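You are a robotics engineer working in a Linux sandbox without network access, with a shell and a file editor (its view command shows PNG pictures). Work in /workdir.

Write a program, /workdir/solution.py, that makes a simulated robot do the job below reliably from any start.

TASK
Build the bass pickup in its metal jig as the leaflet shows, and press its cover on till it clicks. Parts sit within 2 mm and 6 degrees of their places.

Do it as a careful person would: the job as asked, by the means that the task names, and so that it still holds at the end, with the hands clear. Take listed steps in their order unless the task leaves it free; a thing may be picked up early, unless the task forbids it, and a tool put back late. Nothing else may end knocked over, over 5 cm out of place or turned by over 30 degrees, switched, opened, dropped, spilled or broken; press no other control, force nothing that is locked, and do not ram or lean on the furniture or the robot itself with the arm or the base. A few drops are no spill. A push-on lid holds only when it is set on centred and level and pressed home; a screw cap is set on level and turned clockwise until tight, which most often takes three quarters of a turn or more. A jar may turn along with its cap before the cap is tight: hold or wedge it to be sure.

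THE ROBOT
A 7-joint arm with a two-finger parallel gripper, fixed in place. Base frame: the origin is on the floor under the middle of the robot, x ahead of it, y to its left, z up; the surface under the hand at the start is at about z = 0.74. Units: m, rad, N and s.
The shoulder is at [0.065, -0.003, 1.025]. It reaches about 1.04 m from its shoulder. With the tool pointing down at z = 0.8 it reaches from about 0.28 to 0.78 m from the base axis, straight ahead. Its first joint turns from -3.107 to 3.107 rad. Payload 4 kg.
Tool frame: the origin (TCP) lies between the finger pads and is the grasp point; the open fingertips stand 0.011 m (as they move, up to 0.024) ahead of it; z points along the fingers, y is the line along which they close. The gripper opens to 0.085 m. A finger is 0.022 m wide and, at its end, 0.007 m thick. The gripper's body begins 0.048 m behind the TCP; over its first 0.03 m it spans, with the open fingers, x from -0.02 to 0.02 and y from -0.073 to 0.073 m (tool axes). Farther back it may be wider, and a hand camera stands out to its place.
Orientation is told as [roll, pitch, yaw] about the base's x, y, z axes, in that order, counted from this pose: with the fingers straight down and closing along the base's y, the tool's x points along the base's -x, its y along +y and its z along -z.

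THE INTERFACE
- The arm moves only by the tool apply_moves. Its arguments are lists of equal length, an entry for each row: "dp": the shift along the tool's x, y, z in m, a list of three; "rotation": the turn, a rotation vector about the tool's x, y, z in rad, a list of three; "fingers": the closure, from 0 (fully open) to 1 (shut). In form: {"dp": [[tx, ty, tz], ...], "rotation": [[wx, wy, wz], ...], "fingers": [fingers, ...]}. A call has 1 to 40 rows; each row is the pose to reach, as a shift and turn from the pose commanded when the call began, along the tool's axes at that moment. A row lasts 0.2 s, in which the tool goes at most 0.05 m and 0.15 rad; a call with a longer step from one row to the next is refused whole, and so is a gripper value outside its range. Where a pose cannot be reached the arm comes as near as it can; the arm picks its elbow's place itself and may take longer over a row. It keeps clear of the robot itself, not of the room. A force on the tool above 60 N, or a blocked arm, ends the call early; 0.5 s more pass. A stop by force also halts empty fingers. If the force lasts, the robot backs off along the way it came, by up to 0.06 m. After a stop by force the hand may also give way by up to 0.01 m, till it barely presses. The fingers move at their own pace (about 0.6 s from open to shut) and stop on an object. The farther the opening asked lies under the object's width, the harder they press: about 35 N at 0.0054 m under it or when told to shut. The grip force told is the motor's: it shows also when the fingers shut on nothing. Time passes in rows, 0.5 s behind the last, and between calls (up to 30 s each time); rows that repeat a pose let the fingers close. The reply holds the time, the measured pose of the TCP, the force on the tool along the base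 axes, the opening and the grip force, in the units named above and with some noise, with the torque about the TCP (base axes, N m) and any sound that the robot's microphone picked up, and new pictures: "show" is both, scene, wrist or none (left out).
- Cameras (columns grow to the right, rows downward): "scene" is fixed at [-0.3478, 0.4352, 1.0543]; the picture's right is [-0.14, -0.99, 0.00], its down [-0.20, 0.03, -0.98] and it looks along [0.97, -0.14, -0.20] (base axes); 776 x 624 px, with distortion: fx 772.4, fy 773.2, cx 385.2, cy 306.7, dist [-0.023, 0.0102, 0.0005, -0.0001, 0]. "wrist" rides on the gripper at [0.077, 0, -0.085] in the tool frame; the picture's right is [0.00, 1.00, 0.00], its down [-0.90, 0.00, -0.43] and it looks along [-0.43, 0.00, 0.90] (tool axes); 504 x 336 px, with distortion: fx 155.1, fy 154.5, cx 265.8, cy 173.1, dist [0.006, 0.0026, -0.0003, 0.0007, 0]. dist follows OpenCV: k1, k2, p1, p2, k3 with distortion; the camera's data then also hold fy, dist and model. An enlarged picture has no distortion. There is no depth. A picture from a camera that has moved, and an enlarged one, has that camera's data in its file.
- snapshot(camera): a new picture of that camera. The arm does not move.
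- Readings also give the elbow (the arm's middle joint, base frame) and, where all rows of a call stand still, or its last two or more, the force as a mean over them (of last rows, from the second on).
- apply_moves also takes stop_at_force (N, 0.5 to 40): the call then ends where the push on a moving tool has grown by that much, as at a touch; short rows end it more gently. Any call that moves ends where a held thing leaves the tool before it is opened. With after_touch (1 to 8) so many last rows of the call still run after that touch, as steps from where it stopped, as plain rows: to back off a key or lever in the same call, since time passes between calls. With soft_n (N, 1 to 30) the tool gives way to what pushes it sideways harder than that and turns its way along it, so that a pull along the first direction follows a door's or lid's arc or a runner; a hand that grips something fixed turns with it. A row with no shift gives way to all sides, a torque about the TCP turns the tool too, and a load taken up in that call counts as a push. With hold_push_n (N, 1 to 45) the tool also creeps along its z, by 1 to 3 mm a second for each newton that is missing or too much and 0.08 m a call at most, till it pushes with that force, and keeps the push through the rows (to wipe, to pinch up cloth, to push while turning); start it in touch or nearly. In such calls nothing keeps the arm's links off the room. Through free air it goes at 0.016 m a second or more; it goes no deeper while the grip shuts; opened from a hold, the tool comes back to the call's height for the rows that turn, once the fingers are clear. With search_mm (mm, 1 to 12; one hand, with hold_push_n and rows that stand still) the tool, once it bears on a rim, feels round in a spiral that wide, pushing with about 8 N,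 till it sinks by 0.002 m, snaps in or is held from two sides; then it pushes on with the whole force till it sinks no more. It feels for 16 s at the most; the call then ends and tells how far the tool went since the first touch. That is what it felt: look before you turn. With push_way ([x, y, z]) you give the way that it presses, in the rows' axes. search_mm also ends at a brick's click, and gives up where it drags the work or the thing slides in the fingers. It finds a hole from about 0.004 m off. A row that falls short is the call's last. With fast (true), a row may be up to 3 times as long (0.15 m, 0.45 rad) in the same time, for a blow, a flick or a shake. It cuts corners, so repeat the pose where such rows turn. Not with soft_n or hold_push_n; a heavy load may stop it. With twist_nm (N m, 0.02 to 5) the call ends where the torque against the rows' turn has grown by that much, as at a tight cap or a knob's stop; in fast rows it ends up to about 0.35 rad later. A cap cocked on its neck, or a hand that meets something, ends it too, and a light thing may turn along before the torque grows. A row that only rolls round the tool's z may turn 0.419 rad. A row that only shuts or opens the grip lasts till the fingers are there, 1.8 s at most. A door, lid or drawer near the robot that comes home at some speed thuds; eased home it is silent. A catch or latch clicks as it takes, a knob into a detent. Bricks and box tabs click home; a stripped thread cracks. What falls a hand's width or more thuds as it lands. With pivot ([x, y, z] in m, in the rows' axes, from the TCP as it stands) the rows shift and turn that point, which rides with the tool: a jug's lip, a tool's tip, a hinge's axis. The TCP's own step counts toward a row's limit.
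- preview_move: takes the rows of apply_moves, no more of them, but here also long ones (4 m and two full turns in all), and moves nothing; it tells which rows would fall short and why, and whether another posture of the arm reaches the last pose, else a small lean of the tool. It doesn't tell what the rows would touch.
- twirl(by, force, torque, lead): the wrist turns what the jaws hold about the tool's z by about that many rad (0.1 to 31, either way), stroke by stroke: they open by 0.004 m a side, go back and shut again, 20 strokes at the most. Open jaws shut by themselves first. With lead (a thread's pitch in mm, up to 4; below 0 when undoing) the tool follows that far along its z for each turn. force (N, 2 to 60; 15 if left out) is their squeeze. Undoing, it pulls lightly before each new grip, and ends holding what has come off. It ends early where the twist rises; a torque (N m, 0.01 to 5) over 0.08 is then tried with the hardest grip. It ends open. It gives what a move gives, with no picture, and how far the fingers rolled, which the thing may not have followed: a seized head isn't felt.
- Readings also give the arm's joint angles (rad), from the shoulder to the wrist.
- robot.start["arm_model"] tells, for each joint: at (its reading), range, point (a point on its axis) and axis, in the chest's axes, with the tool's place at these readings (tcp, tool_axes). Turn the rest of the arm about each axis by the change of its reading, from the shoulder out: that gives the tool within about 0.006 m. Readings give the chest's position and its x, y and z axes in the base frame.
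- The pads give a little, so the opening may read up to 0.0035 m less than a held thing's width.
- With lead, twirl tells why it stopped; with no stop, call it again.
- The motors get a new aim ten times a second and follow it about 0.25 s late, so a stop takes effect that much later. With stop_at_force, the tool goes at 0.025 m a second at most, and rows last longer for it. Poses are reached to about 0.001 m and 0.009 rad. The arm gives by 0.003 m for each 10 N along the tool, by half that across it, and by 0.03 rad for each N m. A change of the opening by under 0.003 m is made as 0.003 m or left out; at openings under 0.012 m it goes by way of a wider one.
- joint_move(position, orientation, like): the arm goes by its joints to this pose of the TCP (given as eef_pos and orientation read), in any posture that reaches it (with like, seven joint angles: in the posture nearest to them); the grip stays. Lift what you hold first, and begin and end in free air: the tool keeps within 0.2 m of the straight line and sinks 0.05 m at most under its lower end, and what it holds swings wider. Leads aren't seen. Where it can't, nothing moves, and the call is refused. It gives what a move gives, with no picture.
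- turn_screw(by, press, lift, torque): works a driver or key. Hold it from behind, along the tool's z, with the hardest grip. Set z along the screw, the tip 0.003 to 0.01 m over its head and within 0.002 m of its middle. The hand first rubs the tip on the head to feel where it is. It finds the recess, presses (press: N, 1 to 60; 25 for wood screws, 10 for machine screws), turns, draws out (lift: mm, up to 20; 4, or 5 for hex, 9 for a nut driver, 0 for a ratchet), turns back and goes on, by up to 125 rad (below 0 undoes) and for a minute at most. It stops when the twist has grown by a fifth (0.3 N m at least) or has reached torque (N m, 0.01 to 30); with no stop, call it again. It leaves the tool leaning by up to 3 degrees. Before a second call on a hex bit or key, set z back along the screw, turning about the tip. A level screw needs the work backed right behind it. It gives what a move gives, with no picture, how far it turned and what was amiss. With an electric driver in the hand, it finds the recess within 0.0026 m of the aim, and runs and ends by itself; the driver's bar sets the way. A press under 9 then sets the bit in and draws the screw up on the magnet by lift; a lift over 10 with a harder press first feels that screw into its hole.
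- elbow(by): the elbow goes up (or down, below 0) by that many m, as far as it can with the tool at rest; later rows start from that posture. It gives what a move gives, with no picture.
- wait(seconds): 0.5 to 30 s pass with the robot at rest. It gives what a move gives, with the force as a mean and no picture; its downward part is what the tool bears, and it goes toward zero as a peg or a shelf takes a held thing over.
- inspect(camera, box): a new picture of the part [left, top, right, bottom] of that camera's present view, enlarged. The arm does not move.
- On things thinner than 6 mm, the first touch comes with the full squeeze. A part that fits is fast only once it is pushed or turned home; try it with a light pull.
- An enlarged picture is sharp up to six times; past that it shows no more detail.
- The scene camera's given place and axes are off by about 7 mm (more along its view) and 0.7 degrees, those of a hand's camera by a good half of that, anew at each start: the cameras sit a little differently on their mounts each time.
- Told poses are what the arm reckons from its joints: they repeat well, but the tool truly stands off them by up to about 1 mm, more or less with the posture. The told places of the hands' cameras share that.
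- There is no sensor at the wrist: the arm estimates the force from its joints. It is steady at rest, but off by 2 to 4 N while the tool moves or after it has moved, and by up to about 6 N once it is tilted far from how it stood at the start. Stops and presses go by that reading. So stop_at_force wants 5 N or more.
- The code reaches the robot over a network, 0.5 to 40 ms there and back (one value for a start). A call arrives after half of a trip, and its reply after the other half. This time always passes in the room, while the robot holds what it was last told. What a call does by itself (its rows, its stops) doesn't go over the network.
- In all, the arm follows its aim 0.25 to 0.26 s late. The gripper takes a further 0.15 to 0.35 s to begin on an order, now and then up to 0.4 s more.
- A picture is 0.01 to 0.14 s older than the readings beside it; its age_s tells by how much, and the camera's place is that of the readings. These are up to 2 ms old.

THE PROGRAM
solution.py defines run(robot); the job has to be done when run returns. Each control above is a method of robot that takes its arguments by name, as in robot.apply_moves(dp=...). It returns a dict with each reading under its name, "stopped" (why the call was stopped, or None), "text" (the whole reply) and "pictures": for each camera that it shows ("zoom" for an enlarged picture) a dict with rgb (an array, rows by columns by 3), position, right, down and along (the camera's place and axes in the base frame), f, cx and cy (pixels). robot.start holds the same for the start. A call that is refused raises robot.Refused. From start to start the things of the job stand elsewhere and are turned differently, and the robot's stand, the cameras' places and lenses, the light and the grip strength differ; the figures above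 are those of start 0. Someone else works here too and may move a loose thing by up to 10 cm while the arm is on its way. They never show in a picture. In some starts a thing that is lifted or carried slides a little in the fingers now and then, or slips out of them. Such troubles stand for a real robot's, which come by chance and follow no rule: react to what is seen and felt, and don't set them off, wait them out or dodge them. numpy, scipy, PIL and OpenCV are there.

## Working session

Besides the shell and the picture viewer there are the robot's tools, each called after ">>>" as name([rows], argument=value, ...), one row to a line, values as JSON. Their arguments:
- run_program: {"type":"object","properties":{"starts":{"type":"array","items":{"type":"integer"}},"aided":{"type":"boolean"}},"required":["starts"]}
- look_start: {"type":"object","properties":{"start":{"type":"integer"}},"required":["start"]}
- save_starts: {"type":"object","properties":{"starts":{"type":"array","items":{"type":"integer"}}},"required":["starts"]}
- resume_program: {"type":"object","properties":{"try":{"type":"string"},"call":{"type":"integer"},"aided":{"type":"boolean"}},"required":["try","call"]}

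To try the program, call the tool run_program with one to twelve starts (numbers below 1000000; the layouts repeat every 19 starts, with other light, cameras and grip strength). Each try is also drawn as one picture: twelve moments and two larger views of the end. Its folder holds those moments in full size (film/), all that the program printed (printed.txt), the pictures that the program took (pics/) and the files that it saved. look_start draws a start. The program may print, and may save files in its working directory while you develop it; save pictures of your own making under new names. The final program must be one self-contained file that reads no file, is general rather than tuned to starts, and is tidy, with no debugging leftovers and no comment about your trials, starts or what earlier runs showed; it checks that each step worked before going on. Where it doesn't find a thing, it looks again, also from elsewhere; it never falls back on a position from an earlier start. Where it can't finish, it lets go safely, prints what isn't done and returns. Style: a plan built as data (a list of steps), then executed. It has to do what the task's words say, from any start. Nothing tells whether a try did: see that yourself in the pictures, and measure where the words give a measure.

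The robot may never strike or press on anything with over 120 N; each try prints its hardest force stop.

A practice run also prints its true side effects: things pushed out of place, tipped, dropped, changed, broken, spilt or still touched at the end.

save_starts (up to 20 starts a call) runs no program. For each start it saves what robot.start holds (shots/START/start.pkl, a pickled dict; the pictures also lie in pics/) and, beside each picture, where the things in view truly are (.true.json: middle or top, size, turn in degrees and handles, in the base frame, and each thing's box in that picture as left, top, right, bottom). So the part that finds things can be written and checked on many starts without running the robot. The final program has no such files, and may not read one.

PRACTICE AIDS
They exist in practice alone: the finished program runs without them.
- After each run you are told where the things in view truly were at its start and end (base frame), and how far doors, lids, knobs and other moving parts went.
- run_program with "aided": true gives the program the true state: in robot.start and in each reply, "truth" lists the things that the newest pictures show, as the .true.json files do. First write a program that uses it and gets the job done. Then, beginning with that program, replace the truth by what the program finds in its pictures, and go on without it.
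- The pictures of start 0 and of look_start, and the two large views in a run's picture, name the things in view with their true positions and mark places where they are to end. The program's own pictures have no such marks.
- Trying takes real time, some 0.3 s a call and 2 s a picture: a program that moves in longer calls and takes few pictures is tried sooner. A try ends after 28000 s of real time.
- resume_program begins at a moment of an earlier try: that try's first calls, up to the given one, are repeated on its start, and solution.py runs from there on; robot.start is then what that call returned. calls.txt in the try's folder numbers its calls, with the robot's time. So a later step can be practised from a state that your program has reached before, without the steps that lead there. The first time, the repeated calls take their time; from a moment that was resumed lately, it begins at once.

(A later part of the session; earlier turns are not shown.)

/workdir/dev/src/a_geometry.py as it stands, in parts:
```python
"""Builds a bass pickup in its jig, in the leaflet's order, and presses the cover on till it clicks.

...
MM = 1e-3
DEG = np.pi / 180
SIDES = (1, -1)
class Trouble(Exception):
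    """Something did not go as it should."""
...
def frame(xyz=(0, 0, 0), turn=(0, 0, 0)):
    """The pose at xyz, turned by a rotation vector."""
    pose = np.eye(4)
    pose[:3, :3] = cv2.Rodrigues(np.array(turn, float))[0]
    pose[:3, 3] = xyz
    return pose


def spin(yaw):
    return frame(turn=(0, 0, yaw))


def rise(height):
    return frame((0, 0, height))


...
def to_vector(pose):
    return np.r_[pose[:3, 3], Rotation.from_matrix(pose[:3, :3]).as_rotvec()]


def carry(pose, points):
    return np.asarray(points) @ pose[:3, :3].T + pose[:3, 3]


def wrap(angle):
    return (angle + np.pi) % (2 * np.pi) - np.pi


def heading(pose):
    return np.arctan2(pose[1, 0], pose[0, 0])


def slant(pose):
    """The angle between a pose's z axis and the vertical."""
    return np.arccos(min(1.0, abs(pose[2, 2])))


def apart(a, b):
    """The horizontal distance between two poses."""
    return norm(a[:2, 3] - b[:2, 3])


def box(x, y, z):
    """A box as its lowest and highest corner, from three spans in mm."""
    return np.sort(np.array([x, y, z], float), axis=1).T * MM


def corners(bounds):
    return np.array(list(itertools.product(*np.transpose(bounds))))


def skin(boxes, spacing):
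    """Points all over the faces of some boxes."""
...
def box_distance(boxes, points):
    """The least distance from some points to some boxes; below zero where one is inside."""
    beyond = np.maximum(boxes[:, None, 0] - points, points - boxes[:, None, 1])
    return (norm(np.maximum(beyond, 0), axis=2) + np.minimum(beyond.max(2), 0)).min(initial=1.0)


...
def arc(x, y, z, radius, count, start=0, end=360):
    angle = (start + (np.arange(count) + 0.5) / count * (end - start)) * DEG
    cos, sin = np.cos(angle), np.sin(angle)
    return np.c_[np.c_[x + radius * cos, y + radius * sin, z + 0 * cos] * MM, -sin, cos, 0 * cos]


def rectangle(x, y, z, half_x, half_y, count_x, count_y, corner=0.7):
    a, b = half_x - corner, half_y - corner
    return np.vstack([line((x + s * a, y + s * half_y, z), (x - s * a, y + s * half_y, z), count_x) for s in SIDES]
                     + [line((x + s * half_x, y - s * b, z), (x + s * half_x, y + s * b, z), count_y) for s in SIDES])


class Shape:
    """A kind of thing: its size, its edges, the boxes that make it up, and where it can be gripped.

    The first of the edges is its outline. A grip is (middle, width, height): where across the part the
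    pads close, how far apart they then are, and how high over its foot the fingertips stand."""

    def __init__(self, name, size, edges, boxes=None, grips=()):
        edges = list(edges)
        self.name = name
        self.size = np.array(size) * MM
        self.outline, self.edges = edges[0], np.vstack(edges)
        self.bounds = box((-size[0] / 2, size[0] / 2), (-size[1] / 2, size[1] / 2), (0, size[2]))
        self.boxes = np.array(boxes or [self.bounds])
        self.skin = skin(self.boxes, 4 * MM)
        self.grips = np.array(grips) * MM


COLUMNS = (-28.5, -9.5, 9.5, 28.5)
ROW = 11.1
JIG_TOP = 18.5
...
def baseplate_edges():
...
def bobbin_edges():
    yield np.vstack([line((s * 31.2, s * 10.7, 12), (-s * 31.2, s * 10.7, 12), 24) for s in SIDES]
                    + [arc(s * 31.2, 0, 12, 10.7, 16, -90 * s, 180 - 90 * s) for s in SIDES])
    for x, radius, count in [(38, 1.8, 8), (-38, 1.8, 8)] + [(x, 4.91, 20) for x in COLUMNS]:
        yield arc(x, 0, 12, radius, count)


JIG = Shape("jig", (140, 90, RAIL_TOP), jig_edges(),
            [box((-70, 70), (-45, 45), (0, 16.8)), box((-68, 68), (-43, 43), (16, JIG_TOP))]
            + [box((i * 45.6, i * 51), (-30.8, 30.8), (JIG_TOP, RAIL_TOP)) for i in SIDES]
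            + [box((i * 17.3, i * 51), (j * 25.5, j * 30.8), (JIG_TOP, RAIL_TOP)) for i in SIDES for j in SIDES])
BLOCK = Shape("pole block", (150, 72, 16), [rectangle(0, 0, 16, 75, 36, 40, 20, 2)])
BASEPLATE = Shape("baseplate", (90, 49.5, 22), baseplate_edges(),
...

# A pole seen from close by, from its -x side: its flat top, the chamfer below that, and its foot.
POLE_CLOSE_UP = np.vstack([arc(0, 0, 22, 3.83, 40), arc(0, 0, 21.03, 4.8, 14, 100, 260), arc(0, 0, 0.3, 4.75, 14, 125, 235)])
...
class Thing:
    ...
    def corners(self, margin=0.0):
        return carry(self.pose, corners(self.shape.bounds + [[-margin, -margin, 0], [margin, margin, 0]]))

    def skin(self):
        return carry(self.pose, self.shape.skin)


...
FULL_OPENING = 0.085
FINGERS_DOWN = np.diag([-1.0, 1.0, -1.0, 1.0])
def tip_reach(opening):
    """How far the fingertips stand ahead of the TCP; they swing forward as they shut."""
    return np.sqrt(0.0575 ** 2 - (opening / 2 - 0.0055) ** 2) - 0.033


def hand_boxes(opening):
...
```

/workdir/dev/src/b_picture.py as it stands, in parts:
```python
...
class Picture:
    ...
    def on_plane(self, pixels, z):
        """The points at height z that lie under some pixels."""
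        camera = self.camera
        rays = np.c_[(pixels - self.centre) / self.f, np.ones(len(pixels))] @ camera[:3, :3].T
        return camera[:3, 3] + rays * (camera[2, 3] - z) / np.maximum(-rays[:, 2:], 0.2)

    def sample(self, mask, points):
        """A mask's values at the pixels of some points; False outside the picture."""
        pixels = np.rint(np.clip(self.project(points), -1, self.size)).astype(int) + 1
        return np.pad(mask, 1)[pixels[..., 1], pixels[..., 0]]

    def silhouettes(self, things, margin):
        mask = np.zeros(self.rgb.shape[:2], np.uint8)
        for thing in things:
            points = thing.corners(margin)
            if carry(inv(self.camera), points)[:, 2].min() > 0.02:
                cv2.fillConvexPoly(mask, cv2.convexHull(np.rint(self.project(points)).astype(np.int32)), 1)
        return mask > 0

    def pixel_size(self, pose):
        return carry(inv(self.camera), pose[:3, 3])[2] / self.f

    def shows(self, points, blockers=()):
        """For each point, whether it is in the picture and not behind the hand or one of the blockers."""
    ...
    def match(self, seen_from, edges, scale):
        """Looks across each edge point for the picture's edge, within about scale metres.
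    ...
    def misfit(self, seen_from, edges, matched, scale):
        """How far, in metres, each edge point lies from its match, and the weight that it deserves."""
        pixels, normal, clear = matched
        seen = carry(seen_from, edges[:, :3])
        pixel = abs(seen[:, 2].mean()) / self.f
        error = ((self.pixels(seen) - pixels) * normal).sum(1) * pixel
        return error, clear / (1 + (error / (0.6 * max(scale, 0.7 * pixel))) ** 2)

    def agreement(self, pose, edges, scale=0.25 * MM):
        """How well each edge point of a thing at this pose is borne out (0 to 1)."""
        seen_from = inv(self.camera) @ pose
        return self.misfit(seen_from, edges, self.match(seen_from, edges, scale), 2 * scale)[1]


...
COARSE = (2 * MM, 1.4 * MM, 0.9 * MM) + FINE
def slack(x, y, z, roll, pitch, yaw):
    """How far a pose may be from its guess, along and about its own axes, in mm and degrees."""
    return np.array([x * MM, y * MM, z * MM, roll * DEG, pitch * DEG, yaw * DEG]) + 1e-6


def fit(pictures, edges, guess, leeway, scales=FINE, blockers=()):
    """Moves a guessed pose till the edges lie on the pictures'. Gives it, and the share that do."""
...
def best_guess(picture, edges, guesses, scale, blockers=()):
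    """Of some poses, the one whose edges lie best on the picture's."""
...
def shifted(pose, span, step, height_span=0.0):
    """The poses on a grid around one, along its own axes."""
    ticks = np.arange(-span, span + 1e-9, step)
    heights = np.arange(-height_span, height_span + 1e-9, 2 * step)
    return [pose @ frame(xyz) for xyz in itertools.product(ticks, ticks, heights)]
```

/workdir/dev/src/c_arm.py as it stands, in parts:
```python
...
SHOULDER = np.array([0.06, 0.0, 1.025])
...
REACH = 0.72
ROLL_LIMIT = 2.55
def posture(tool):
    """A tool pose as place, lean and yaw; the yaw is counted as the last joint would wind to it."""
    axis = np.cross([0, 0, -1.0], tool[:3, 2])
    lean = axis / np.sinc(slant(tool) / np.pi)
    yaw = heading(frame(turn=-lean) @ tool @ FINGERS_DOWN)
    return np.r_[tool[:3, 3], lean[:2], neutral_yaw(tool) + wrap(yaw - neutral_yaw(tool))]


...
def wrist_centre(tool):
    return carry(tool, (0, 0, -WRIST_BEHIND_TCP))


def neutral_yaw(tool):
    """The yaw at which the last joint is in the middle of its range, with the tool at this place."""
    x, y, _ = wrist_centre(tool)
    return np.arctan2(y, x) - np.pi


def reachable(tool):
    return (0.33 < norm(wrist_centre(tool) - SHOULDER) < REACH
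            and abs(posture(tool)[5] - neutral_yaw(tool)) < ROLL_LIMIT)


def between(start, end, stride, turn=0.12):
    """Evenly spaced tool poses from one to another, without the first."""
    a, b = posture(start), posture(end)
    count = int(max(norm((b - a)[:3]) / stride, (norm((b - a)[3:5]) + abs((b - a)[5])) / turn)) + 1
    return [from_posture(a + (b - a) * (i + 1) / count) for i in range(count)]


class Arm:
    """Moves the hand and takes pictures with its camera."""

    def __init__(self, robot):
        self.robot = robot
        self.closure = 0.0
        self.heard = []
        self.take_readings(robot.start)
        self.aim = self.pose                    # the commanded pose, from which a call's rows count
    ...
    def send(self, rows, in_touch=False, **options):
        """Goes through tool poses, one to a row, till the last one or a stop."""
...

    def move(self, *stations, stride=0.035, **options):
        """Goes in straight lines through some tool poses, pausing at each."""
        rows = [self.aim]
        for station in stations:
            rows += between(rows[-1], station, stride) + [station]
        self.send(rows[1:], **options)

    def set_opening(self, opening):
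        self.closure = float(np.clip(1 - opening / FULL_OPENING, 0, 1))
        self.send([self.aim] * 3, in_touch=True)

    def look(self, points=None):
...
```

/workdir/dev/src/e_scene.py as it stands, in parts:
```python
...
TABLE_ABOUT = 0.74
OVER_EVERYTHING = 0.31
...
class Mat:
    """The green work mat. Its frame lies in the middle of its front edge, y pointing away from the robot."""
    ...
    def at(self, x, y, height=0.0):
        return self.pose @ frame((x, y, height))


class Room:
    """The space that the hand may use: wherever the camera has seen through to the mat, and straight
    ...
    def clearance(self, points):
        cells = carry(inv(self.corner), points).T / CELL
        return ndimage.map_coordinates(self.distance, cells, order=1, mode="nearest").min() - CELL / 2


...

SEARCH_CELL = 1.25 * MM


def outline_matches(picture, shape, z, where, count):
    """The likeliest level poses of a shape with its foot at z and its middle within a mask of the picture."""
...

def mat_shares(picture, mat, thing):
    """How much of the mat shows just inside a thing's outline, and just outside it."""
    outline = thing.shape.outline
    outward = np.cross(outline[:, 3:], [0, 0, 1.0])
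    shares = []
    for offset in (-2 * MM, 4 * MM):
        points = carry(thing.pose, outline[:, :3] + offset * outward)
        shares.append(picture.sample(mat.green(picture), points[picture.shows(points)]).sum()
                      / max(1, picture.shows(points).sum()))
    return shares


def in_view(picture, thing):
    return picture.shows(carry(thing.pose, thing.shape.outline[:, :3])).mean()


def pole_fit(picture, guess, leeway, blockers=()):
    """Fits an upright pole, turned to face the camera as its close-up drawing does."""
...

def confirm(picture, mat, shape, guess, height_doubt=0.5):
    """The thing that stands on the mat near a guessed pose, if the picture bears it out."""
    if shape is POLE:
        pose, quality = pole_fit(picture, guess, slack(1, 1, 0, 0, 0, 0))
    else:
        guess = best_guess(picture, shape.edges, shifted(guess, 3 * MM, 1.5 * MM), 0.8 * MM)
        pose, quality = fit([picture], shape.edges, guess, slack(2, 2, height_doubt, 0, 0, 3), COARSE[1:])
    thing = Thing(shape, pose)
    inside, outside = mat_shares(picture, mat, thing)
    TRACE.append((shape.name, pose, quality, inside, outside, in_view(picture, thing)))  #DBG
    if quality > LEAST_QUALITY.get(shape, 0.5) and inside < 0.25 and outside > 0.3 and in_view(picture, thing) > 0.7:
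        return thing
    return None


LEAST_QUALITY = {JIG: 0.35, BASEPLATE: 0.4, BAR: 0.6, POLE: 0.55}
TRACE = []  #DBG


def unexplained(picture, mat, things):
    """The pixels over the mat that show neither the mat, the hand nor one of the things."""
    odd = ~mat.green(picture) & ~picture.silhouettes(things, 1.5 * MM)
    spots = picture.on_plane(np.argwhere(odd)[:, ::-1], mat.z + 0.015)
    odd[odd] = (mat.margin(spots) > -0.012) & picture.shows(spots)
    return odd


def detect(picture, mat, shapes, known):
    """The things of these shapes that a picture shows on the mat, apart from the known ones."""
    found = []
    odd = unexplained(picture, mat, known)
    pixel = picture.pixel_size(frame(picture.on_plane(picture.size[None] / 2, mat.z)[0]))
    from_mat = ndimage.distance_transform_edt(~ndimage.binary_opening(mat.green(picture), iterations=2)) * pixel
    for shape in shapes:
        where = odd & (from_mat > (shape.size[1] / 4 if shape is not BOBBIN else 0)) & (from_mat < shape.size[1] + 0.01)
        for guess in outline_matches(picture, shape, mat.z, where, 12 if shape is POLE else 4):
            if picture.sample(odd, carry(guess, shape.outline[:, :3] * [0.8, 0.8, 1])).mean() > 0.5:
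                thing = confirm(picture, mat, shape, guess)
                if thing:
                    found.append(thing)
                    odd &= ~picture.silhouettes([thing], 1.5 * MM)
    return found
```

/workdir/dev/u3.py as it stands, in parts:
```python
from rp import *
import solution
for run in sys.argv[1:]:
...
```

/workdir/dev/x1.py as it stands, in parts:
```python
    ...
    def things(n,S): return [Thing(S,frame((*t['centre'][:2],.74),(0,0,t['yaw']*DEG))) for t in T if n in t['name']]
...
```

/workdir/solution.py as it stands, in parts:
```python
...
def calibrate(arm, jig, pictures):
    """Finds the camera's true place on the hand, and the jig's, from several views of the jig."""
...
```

View /workdir/v/a.png

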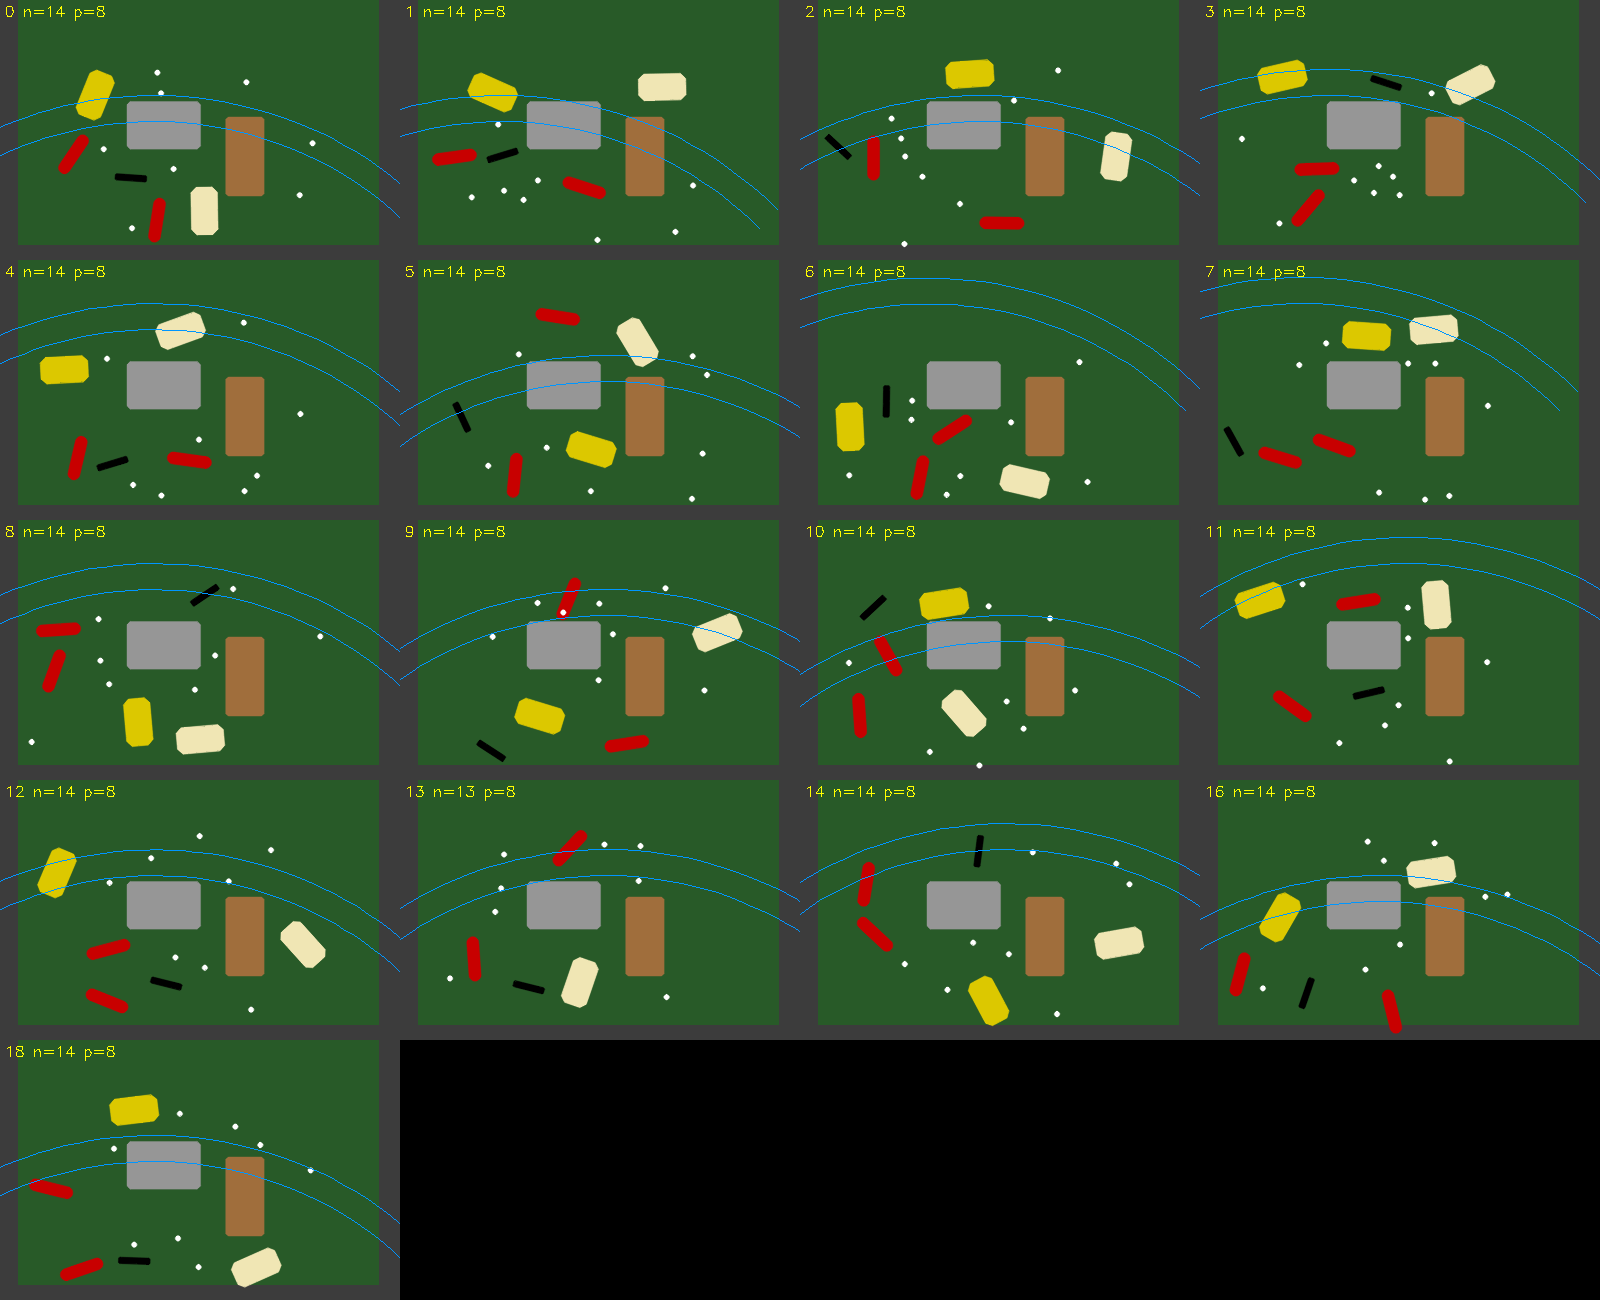

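```bash
cd /workdir && cp -r dev/src dev/src_v0 && python3 - <<'E'
s=open('dev/src/a_geometry.py').read()
old=s[s.index("class Shape:"):s.index("COLUMNS = ")]
new='''class Hold:
    """A way to pinch a part: how far apart the pads then are, how high over its foot the fingertips best
    stand, and how high the pinched faces go. The fingers may close off its middle, be turned against it,
    and slide along it."""

    def __init__(self, width, height, top, slide=0, middle=0, turn=0):
        self.width, self.height, self.top, self.slide = width * MM, height * MM, top * MM, slide * MM
        self.pose = frame((0, middle * MM, 0), (0, 0, turn * DEG))


class Shape:
    """A kind of thing: its size, its edges (the outline first), the boxes that make it up, and its holds."""

    def __init__(self, name, size, edges, boxes=None, holds=()):
        edges = list(edges)
        self.name, self.holds = name, holds
        self.size = np.array(size) * MM
        self.outline, self.edges = edges[0], np.vstack(edges)
        self.bounds = box((-size[0] / 2, size[0] / 2), (-size[1] / 2, size[1] / 2), (0, size[2]))
        self.boxes = np.array(boxes or [self.bounds])
        self.skin = skin(self.boxes, 4 * MM)


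'''
s=s.replace(old,new)
old=s[s.index('BLOCK = Shape'):s.index("# A pole seen from close by")]
new='''BLOCK = Shape("pole block", (150, 73, 16),
              [rectangle(0, 0, 16, 75.1, 36.4, 40, 20, 2)]
              + [arc(2 * x, s * 19, 16, 5, 12) for x in COLUMNS for s in SIDES])
BASEPLATE = Shape("baseplate", (90, 49.5, 22), baseplate_edges(),
                  [box((-44, 44), (-24.5, 24.5), (0, 2)), box((-33.5, 33.5), (-9.5, 9.5), (2, 5.9))]
                  + [box((-35, 35), (s * 17.4, s * 21.9), (2, 10)) for s in SIDES]
                  + [box((i * 36.5, i * 39.5), (j * 9.6, j * 12.6), (2, 22)) for i in SIDES for j in SIDES],
                  [Hold(43.8, 4, 10, 22)] + [Hold(4.6, 6.7, 10, 16, middle=s * 19.64) for s in SIDES])
BAR = Shape("ferrite bar", (59.3, 10.7, 8), [rectangle(0, 0, 8, 29.62, 5.36, 30, 10)],
            holds=[Hold(10.7, 3, 8, 18), Hold(59.3, 2, 8, turn=90)])
BOBBIN = Shape("bobbin", (83.8, 21.4, 12), bobbin_edges(),
               [box((-34, 34), (-10.7, 10.7), (0, 12)), box((-41.9, 41.9), (-6, 6), (0, 12))], [Hold(21.4, 6, 12, 22)])
POLE = Shape("pole piece", (9.5, 9.5, 22), [arc(0, 0, 21.5, 4.3, 24)], holds=[Hold(9.5, 12, 22)])
COVER = Shape("cover", (89.7, 49.4, 22),
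              [rectangle(0, 0, 22, 44.85, 24.7, 24, 12, 8)] + [arc(x, s * ROW, 22, 5.28, 16) for x in COLUMNS for s in SIDES],
              [box((-44.85, 44.85), (-18, 18), (0, 22)), box((-38, 38), (-24.7, 24.7), (0, 22))], [Hold(49.4, 10, 22, 24)])

'''
s=s.replace(old,new)
s=s.replace('''    def skin(self):
        return carry(self.pose, self.shape.skin)
''','''    def gap(self, points):
        return box_distance(self.shape.boxes, carry(inv(self.pose), points))


def skins(things):
    return np.vstack([carry(thing.pose, thing.shape.skin) for thing in things])
''')
s+='''

def hand_gap(boxes, tool, points):
    """The least distance from the hand's boxes to some points."""
    near = carry(inv(tool), points)
    return box_distance(boxes, near[(abs(near[:, 0]) < 0.026) | (near[:, 2] < -0.06)])
'''
open('dev/src/a_geometry.py','w').write(s)

s=open('dev/src/b_picture.py').read()
s=s.replace('''        return self.misfit(seen_from, edges, self.match(seen_from, edges, scale), 2 * scale)[1]''','''        tolerance = max(2 * scale, 1.2 * seen_from[2, 3] / self.f)
        return self.misfit(seen_from, edges, self.match(seen_from, edges, scale), tolerance)[1]''')
open('dev/src/b_picture.py','w').write(s)

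s=open('dev/src/c_arm.py').read()
s=s.replace('''def reachable(tool):
    return (0.33 < norm(wrist_centre(tool) - SHOULDER) < REACH
            and abs(posture(tool)[5] - neutral_yaw(tool)) < ROLL_LIMIT)
''','''def reachable(tool, roll_limit=ROLL_LIMIT):
    return (0.25 < norm(wrist_centre(tool) - SHOULDER) < REACH
            and abs(posture(tool)[5] - neutral_yaw(tool)) < roll_limit)


def within_reach(tool):
    """The tool at the same place, leaning outward as far as the arm needs to get there."""
    x, y, _ = tool[:3, 3] - SHOULDER
    for lean in np.arange(0, 46, 2) * DEG:
        leaning = frame(tool[:3, 3], lean * np.array([y, -x, 0]) / np.hypot(x, y)) @ frame(-tool[:3, 3]) @ tool
        if norm(wrist_centre(leaning) - SHOULDER) < REACH - 0.004:
            break
    return leaning


def at_height(tool, z):
    return rise(z - tool[2, 3]) @ tool
''')
s=s.replace('''class Arm:''','''def path(stations, stride):
    """The rows that lead from the first of some tool poses through the others, with a pause at each."""
    return [row for a, b in zip(stations, stations[1:]) for row in between(a, b, stride) + [b]]


class Arm:''')
s=s.replace('''    def move(self, *stations, stride=0.035, **options):
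        """Goes in straight lines through some tool poses, pausing at each."""
        rows = [self.aim]
        for station in stations:
            rows += between(rows[-1], station, stride) + [station]
        self.send(rows[1:], **options)

    def set_opening(self, opening):
        self.closure = float(np.clip(1 - opening / FULL_OPENING, 0, 1))
        self.send([self.aim] * 3, in_touch=True)
''','''    def move(self, *stations, stride=0.025, **options):
        self.send(path([self.aim, *stations], stride), **options)

    def feel_for_hole(self):
        self.send([self.aim] * 3, hold_push_n=8, search_mm=3)
        self.aim = self.pose

    def ask_opening(self, opening):
        """The fingers go there during the next move."""
        self.closure = float(np.clip(1 - opening / FULL_OPENING, 0, 1))

    def set_opening(self, opening):
        self.ask_opening(opening)
        self.send([self.aim] * 3, in_touch=True)
''')
open('dev/src/c_arm.py','w').write(s)

s=open('dev/src/e_scene.py').read()
old=s[s.index("def mat_shares"):s.index("def in_view")]
new='''def beside_outline(picture, thing, offset):
    """The points in view that lie this far outside a thing's outline."""
    outline = thing.shape.outline
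    points = carry(thing.pose, outline[:, :3] + offset * np.cross(outline[:, 3:], [0, 0, 1.0]))
    return points[picture.shows(points)]


def mean_at(picture, image, points):
    return picture.sample(image, points).sum() / max(1, len(points))


'''
s=s.replace(old,new)
old=s[s.index("def confirm"):s.index("def unexplained")]
new='''def confirm(picture, mat, shape, guess, height_doubt=0.5):
    """The thing that stands on the mat near a guessed pose, if the picture bears it out."""
    if shape is POLE:
        pose, quality = pole_fit(picture, guess, slack(1, 1, 0, 0, 0, 0))
    else:
        guess = best_guess(picture, shape.edges, shifted(guess, 3 * MM, 1.5 * MM), 0.8 * MM)
        pose, quality = fit([picture], shape.edges, guess, slack(2, 2, height_doubt, 0, 0, 3), COARSE[1:])
    thing = Thing(shape, pose)
    inside, outside = beside_outline(picture, thing, -2 * MM), beside_outline(picture, thing, 4 * MM)
    green, light = mat.green(picture), picture.tones[..., 0]
    dark = mean_at(picture, light, inside) < 1.5 * mean_at(picture, light, outside)
    good = (quality > LEAST_QUALITY[shape] and in_view(picture, thing) > 0.7 and (dark or shape not in (BAR, BOBBIN))
            and mean_at(picture, green, inside) < 0.25 and mean_at(picture, green, outside) > 0.4)
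    TRACE.append((shape.name, pose, quality, mean_at(picture, green, inside), mean_at(picture, green, outside), in_view(picture, thing), mean_at(picture, light, inside) / (1e-6 + mean_at(picture, light, outside)), good))  #DBG
    return thing if good else None


def gone(picture, mat, thing):
    """Whether the picture shows the bare mat where a thing was."""
    inside = beside_outline(picture, thing, -2.5 * MM)
    return len(inside) > len(thing.shape.outline) / 3 and mean_at(picture, mat.green(picture), inside) > 0.5


TRACE = []  #DBG


'''
s=s.replace(old,new)
s=s.replace('''SEARCH_CELL = 1.25 * MM
''','''SEARCH_CELL = 1.25 * MM
LEAST_QUALITY = {JIG: 0.35, BLOCK: 0.5, COVER: 0.5, BASEPLATE: 0.45, BOBBIN: 0.5, BAR: 0.6, POLE: 0.55}
LOOSE_SHAPES = (BLOCK, COVER, BASEPLATE, BOBBIN, BAR, POLE)
''')
old=s[s.index("def detect"):]
new='''def poles_in_holes(picture, bobbin):
    """The poles that stand in a loose bobbin's holes."""
    poles = []
    for x in COLUMNS:
        guess = bobbin.pose @ frame((x * MM, 0, 0))
        if picture.pixel_size(guess) < 0.7 * MM:
            pose, quality = pole_fit(picture, guess, slack(0.4, 0.4, 0, 0, 0, 0), [bobbin])
            top, rim = beside_outline(picture, Thing(POLE, pose), -2 * MM), beside_outline(picture, bobbin, -2 * MM)
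            brightness = mean_at(picture, picture.tones[..., 0], top) / (1e-6 + mean_at(picture, picture.tones[..., 0], rim))
            TRACE.append(("pole in hole", pose, quality, 0, 1, 1, brightness, quality > LEAST_QUALITY[POLE] and brightness > 1.1))  #DBG
            if quality > LEAST_QUALITY[POLE] and brightness > 1.1:
                poles.append(Thing(POLE, pose))
    return poles


def detect(picture, mat, known):
    """The loose things that a picture shows on the mat, apart from the known ones."""
    found = []
    odd = unexplained(picture, mat, known)
    pixel = picture.pixel_size(frame(picture.on_plane(picture.size[None] / 2, mat.z)[0]))
    from_mat = ndimage.distance_transform_edt(~ndimage.binary_opening(mat.green(picture), iterations=2)) * pixel
    for shape in LOOSE_SHAPES:
        where = odd & (from_mat > (shape.size[1] / 4 if shape is not BOBBIN else 0)) & (from_mat < shape.size[1] + 0.01)
        for guess in outline_matches(picture, shape, mat.z, where, 12 if shape is POLE else 4):
            if picture.sample(odd, carry(guess, shape.outline[:, :3] * [0.8, 0.8, 1])).mean() > 0.5:
                thing = confirm(picture, mat, shape, guess)
                if thing:
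                    found += [thing] + (poles_in_holes(picture, thing) if shape is BOBBIN else [])
                    odd &= ~picture.silhouettes([thing], 1.5 * MM)
    return found


def find_jig(pictures, mat):
    """The jig, at whatever height the table turns out to be; its x axis runs to the robot's right."""
    for offset, picture in itertools.product((0, 0.012, -0.012), pictures):
        where = unexplained(picture, mat, []) & (ndimage.distance_transform_edt(~mat.green(picture)) > 20)
        for guess in outline_matches(picture, JIG, mat.z + offset, where, 2):
            jig = confirm(picture, mat, JIG, guess, 8)
            if jig and in_view(picture, jig) > 0.9:
                yaw = heading(mat.pose) + wrap(2 * (heading(jig.pose) - heading(mat.pose))) / 2
                return Thing(JIG, frame((*jig.pose[:2, 3], mat.z), (0, 0, yaw)))
    raise Trouble("the jig is not in view")
'''
s=s.replace(old,new)
open('dev/src/e_scene.py','w').write(s)
E
cat > dev/src/f_grasp.py <<'E'


# ---------------------------------------------------------------- choosing a grasp

CARRY_HEIGHT = 0.052
ROOMY_HAND = skin(np.vstack([hand_boxes(0.02), hand_boxes(0.06)]), 0.014)


@dataclass
class Grasp:
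    thing: Thing
    tool: np.ndarray        # the tool's pose as the fingers shut
    grip: np.ndarray        # the thing's pose in the tool's frame once they have
    width: float
    opening: float
    cost: float


def ways_to_grasp(shape):
    """Every way for the hand to come at a shape, each with its cost, the plainest first."""
    yaws = range(0, 360, 15 if shape is POLE else 180)
    ways = [(4 * bool(rank) + abs(slide) / 0.008 + abs(pitch) / 5 + 2 * (abs(pitch) > 8) + abs(roll) / 2 + (12 - spare) / 3,
             hold, yaw * DEG, slide, pitch * DEG, roll * DEG, spare * MM)
            for rank, hold in enumerate(shape.holds) for yaw in yaws for slide in {hold.slide * k / 2 for k in range(-2, 3)}
            for pitch in range(-32, 33, 8) for roll in range(-16, 17, 4) for spare in (12, 6)]
    return sorted(ways, key=lambda way: way[0])


def fingertip_height(thing, hold, tool, spare, around):
    """How much higher than the tool pose the fingers have to be, and how near they then come to other things.

    They must clear the table and the part's other faces, and both still reach down over the pinched ones."""
    boxes = np.vstack([hand_boxes(hold.width + spare), hand_boxes(hold.width + 4 * MM)[5:]])
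    tips = [carry(inv(thing.pose) @ tool, corners(tip))[:, 2].min() for tip in boxes[[5, 8, 11, 14]]]
    own = skins([thing])
    lowest, highest = max(1.2 * MM - min(tips), hold.height - min(tips) - 0.004), hold.top - 2.5 * MM - max(tips[2:])
    for height in np.arange(max(lowest, min(0, highest - MM)), highest, MM):
        if hand_gap(boxes, rise(height) @ tool, own) > 0.6 * MM:
            gap = hand_gap(boxes, rise(height) @ tool, around)
            if gap > MM:
                return height, gap
    return None, 0.0


def best_grasp(thing, others, room, wanted_yaw):
    """The plainest way to take a thing that keeps the hand clear of the others and of the room, or None."""
    around = skins(others)
    around = around[norm(around - thing.pose[:3, 3], axis=1) < 0.15]
    best = None
    for cost, hold, yaw, slide, pitch, roll, spare in ways_to_grasp(thing.shape):
        if best and cost >= best.cost:
            break
        part = thing.pose @ spin(yaw)
        pinch = part @ frame((slide, 0, hold.height)) @ hold.pose
        fingers = frame(turn=(0, pitch, 0)) @ rise(tip_reach(hold.width)) @ FINGERS_DOWN
        rolled = pinch @ frame(turn=(roll, 0, 0)) @ inv(pinch)      # the shutting pads tip the part by the roll
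        tool = rolled @ pinch @ fingers
        dip = thing.pose[2, 3] - carry(rolled @ part, corners(thing.shape.bounds))[:, 2].min()
        if dip > (hold.width / 2 + 0.008) * abs(roll) + MM or not reachable(rise(CARRY_HEIGHT + 0.004) @ tool, 2.35):
            continue
        cost += 0.4 * abs(posture(tool)[5] - wanted_yaw)
        if best and cost >= best.cost:
            continue
        leeway = min(room.clearance(carry(rise(h) @ tool, ROOMY_HAND)) for h in (0, CARRY_HEIGHT / 2, CARRY_HEIGHT))
        height, gap = fingertip_height(thing, hold, tool, spare, around) if leeway > 3 * MM else (None, 0.0)
        cost += max(0, 0.02 - leeway) / 0.004 + max(0, 0.004 - gap) / MM
        if height is not None and (not best or cost < best.cost):
            tool = rise(height) @ tool
            best = Grasp(thing, tool, inv(tool) @ rise(dip) @ rolled @ part, hold.width, hold.width + spare, cost)
    return best
E
cat > dev/src/g_job.py <<'E'


# ---------------------------------------------------------------- the job

@dataclass
class Seat:
    """Where a part goes: its place on the part that guides it, and from how high above that it is guided."""
    name: str
    shape: Shape
    guide: str
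    place: tuple
    lead_in: float

    def on(self, guide_pose):
        return guide_pose @ frame(np.array(self.place) * MM)


class Builder:
    """Keeps track of what is where, and carries out the steps of the plan."""

    def __init__(self, robot):
        self.arm = Arm(robot)
        self.mat = self.room = None
        self.built = {}             # the jig and the parts in it, by name
        self.loose = []             # the things on the mat
        self.held = None            # the grasp of the part in the hand
        self.searches = 0

    @property
    def jig(self):
        return self.built["the jig"]

    def standing(self, but=None):
        return [thing for thing in [*self.built.values(), *self.loose] if thing is not but]

    def in_hand(self):
        return Thing(self.held.thing.shape, self.arm.pose @ self.held.grip)

    # ------------------------------------------------------------ moving

    def mind_grip(self):
        if self.held and (self.arm.opening < self.held.width - 4 * MM or "left the tool" in str(self.arm.stopped)):
            name, self.held = self.held.thing.shape.name, None
            raise Trouble(f"the {name} left the fingers")

    def go(self, *stations, **options):
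        """A move through free air."""
        self.arm.move(*stations, **options)
        self.mind_grip()
        if self.arm.stopped or norm(self.arm.pose[:3, 3] - stations[-1][:3, 3]) > 4 * MM:
            raise Trouble(f"the arm fell short of its aim ({self.arm.stopped or 'it was not stopped'})")

    def lower_to(self, tool):
        """Goes slowly, and no farther than a light touch. Gives how far above its aim the tool has stayed."""
        self.arm.move(tool, stride=0.004, stop_at_force=10)
        self.mind_grip()
        return self.arm.pose[2, 3] - tool[2, 3]

    def body(self):
        """Points on the hand and on what it holds, in the tool's frame."""
        return np.vstack([ROOMY_HAND] + ([carry(self.held.grip, self.held.thing.shape.skin)] if self.held else []))

    def lifted(self, tool):
        """The tool pose, raised till the hand and its load are over all that stands on the mat."""
        return rise(max(0.0, self.mat.z + CARRY_HEIGHT - carry(tool, self.body())[:, 2].min())) @ tool

    def lift(self):
        self.go(self.lifted(self.arm.aim), stride=0.01)

    def leeway(self, tools):
        body = self.body()
        return min(self.room.clearance(carry(tool, body)) if reachable(tool) else -1.0 for tool in tools)

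    def travel(self, goal):
        """Goes to a tool pose, or above it, by the shortest of a few routes that keeps clear of the room."""
        start, end = self.lifted(self.arm.aim), self.lifted(goal)
        hub = self.mat.at(0, 0.12)[:2, 3]
        ways = [[], [frame((*(hub - tool[:2, 3]), 0)) @ tool for tool in (start, end)],
                [within_reach(at_height(tool, self.mat.z + OVER_EVERYTHING)) for tool in (start, end)]]
        ways += [ways[1][:1], ways[1][1:]]
        enough = min(0.02, self.leeway([start, end]) - 0.004)
        rated = [min(enough, self.leeway(path([start, *way, end], 0.02))) for way in ways]
        dbg('travel', np.round(rated, 3))  #DBG
        if max(rated) < min(0.0, enough):
            raise Trouble("there is no clear way for the hand")
        first = [start] if start[2, 3] > self.arm.aim[2, 3] + MM else []
        self.go(*first, *ways[int(np.argmax(rated))], end)

    # ------------------------------------------------------------ looking over the mat

    def station(self, x, y, yaw):
        return within_reach(self.mat.at(x, y, OVER_EVERYTHING) @ spin(yaw * DEG) @ FINGERS_DOWN)

    def tiles(self, rows):
        """Enlarged pictures of the mat, from left to right along some rows."""
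        cross = np.array([[-0.19, 0, 0], [0.19, 0, 0], [0, -0.12, 0], [0, 0.12, 0]])
        return [self.arm.look(carry(self.mat.at(0.62 * side * self.mat.half_width, y), cross))
                for y in rows for side in (0, -1, 1)]

    def survey(self):
        """Finds the mat, the jig and the parts, calibrates the camera, and learns where the hand may go."""
        height = TABLE_ABOUT + OVER_EVERYTHING
        self.go(at_height(self.arm.aim, height))
        overviews = [self.arm.look()]
        for _ in range(2):
            x, y, _ = Mat(overviews, TABLE_ABOUT).middle
            self.go(within_reach(frame((x, y, height), (0, 0, np.arctan2(y, x) - np.pi)) @ frame((0.06, 0, 0)) @ FINGERS_DOWN))
            overviews.append(self.arm.look())
        self.mat, tiles = Mat(overviews, TABLE_ABOUT), []
        side = self.mat.half_width
        for x, y, yaw, rows in ((0, 0, -90, [0.07]), (0.07 - side, 0.19, 0, []),
                                (0, 0.25, -90, [0.19, 0.33]), (side - 0.125, 0.19, -180, [])):
            self.go(self.station(x, y, yaw))
            overviews.append(self.arm.look())
            tiles += self.tiles(rows)
        self.mat = Mat(overviews, TABLE_ABOUT)
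        self.built["the jig"] = find_jig(tiles[3:] + tiles[:3], self.mat)
        self.room = Room(self.mat, overviews, [self.jig])
        calibrate(self.arm, self.jig, self.views_of_jig() + [tile for tile in tiles if in_view(tile, self.jig) > 0.6])
        self.mat = Mat(overviews, self.jig.pose[2, 3])
        for tile in tiles:
            self.notice(tile)
        self.room = Room(self.mat, overviews, self.standing())
        dbg('survey', sv(self.jig.pose), [t.shape.name[:3] for t in self.loose], keep=self)  #DBG

    def views_of_jig(self):
        pictures = []
        for yaw, lean_x, lean_y in ((-180, 0, 0), (-180, 0, 20), (-180, 20, 0), (-90, 20, 0),
                                    (-90, 0, 0), (0, 20, 0), (0, 0, -20), (0, 0, 0)):
            lean = frame((0, 0, 0.02), (lean_x * DEG, lean_y * DEG, 0))
            tool = within_reach(self.jig.pose @ lean @ spin(yaw * DEG) @ frame((0.025, 0, 0.09)) @ FINGERS_DOWN)
            if self.leeway([tool]) > 0.01:
                self.travel(tool)
                pictures.append(self.arm.look(self.jig.corners(0.01)))
        return pictures

    def notice(self, picture):
        """Brings the list of loose things up to date with a picture."""
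        seen = detect(picture, self.mat, list(self.built.values()))
        self.loose = seen + [old for old in self.loose if not gone(picture, self.mat, old) and not twin(old, seen)]
        return seen

    def search(self):
        """Looks the mat over again, from other places each time."""
        self.searches += 1
        shift = (0.06, -0.09, 0.0)[self.searches % 3]
        self.arm.ask_opening(FULL_OPENING)
        for y, rows in ((0.03, [0.07]), (0.22, [0.19, 0.33])):
            self.travel(self.station(shift, y, -90))
            for tile in self.tiles(rows):
                self.notice(tile)

    # ------------------------------------------------------------ picking up and putting aside

    def grasp_for(self, thing, without=None):
        others = [other for other in self.standing(but=thing) if other is not without]
        if thing.shape is BOBBIN and any(other.shape is POLE and thing.gap([other.pose[:3, 3]]) < MM for other in others):
            return None
        return best_grasp(thing, others, self.room, heading(self.jig.pose))

    def choose(self, shape):
        """The grasp to go for next: of a part of this shape, or else of a part that hems one in."""
        parts = [thing for thing in self.loose if thing.shape is shape]
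        grasps = [grasp for grasp in map(self.grasp_for, parts) if grasp]
        if not grasps:
            grasps = [self.grasp_for(other) for part in parts for other in self.loose
                      if other is not part and other.shape.holds and part.gap(skins([other])) < 0.03
                      and self.grasp_for(part, without=other)]
        return min(filter(None, grasps), key=lambda grasp: grasp.cost, default=None)

    def fetch(self, shape):
        """Picks up a part of this shape, after a fresh look at it and at what stands around it."""
        for _ in range(8):
            grasp = self.choose(shape)
            if not grasp:
                self.search()
                continue
            self.arm.ask_opening(grasp.opening)
            self.travel(grasp.tool)
            thing = twin(grasp.thing, self.notice(self.arm.look(grasp.thing.corners(0.04))))
            dbg('look', grasp.thing.shape.name, sv(grasp.thing.pose), thing and sv(inv(grasp.thing.pose) @ thing.pose)[:2])  #DBG
            if not thing:
                self.loose = [other for other in self.loose if other is not grasp.thing]
            grasp = thing and self.grasp_for(thing)
            if grasp:
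                self.pick(grasp)
                if thing.shape is shape:
                    return
                self.put_aside()
        raise Trouble(f"no {shape.name} is where the hand can take it")

    def pick(self, grasp):
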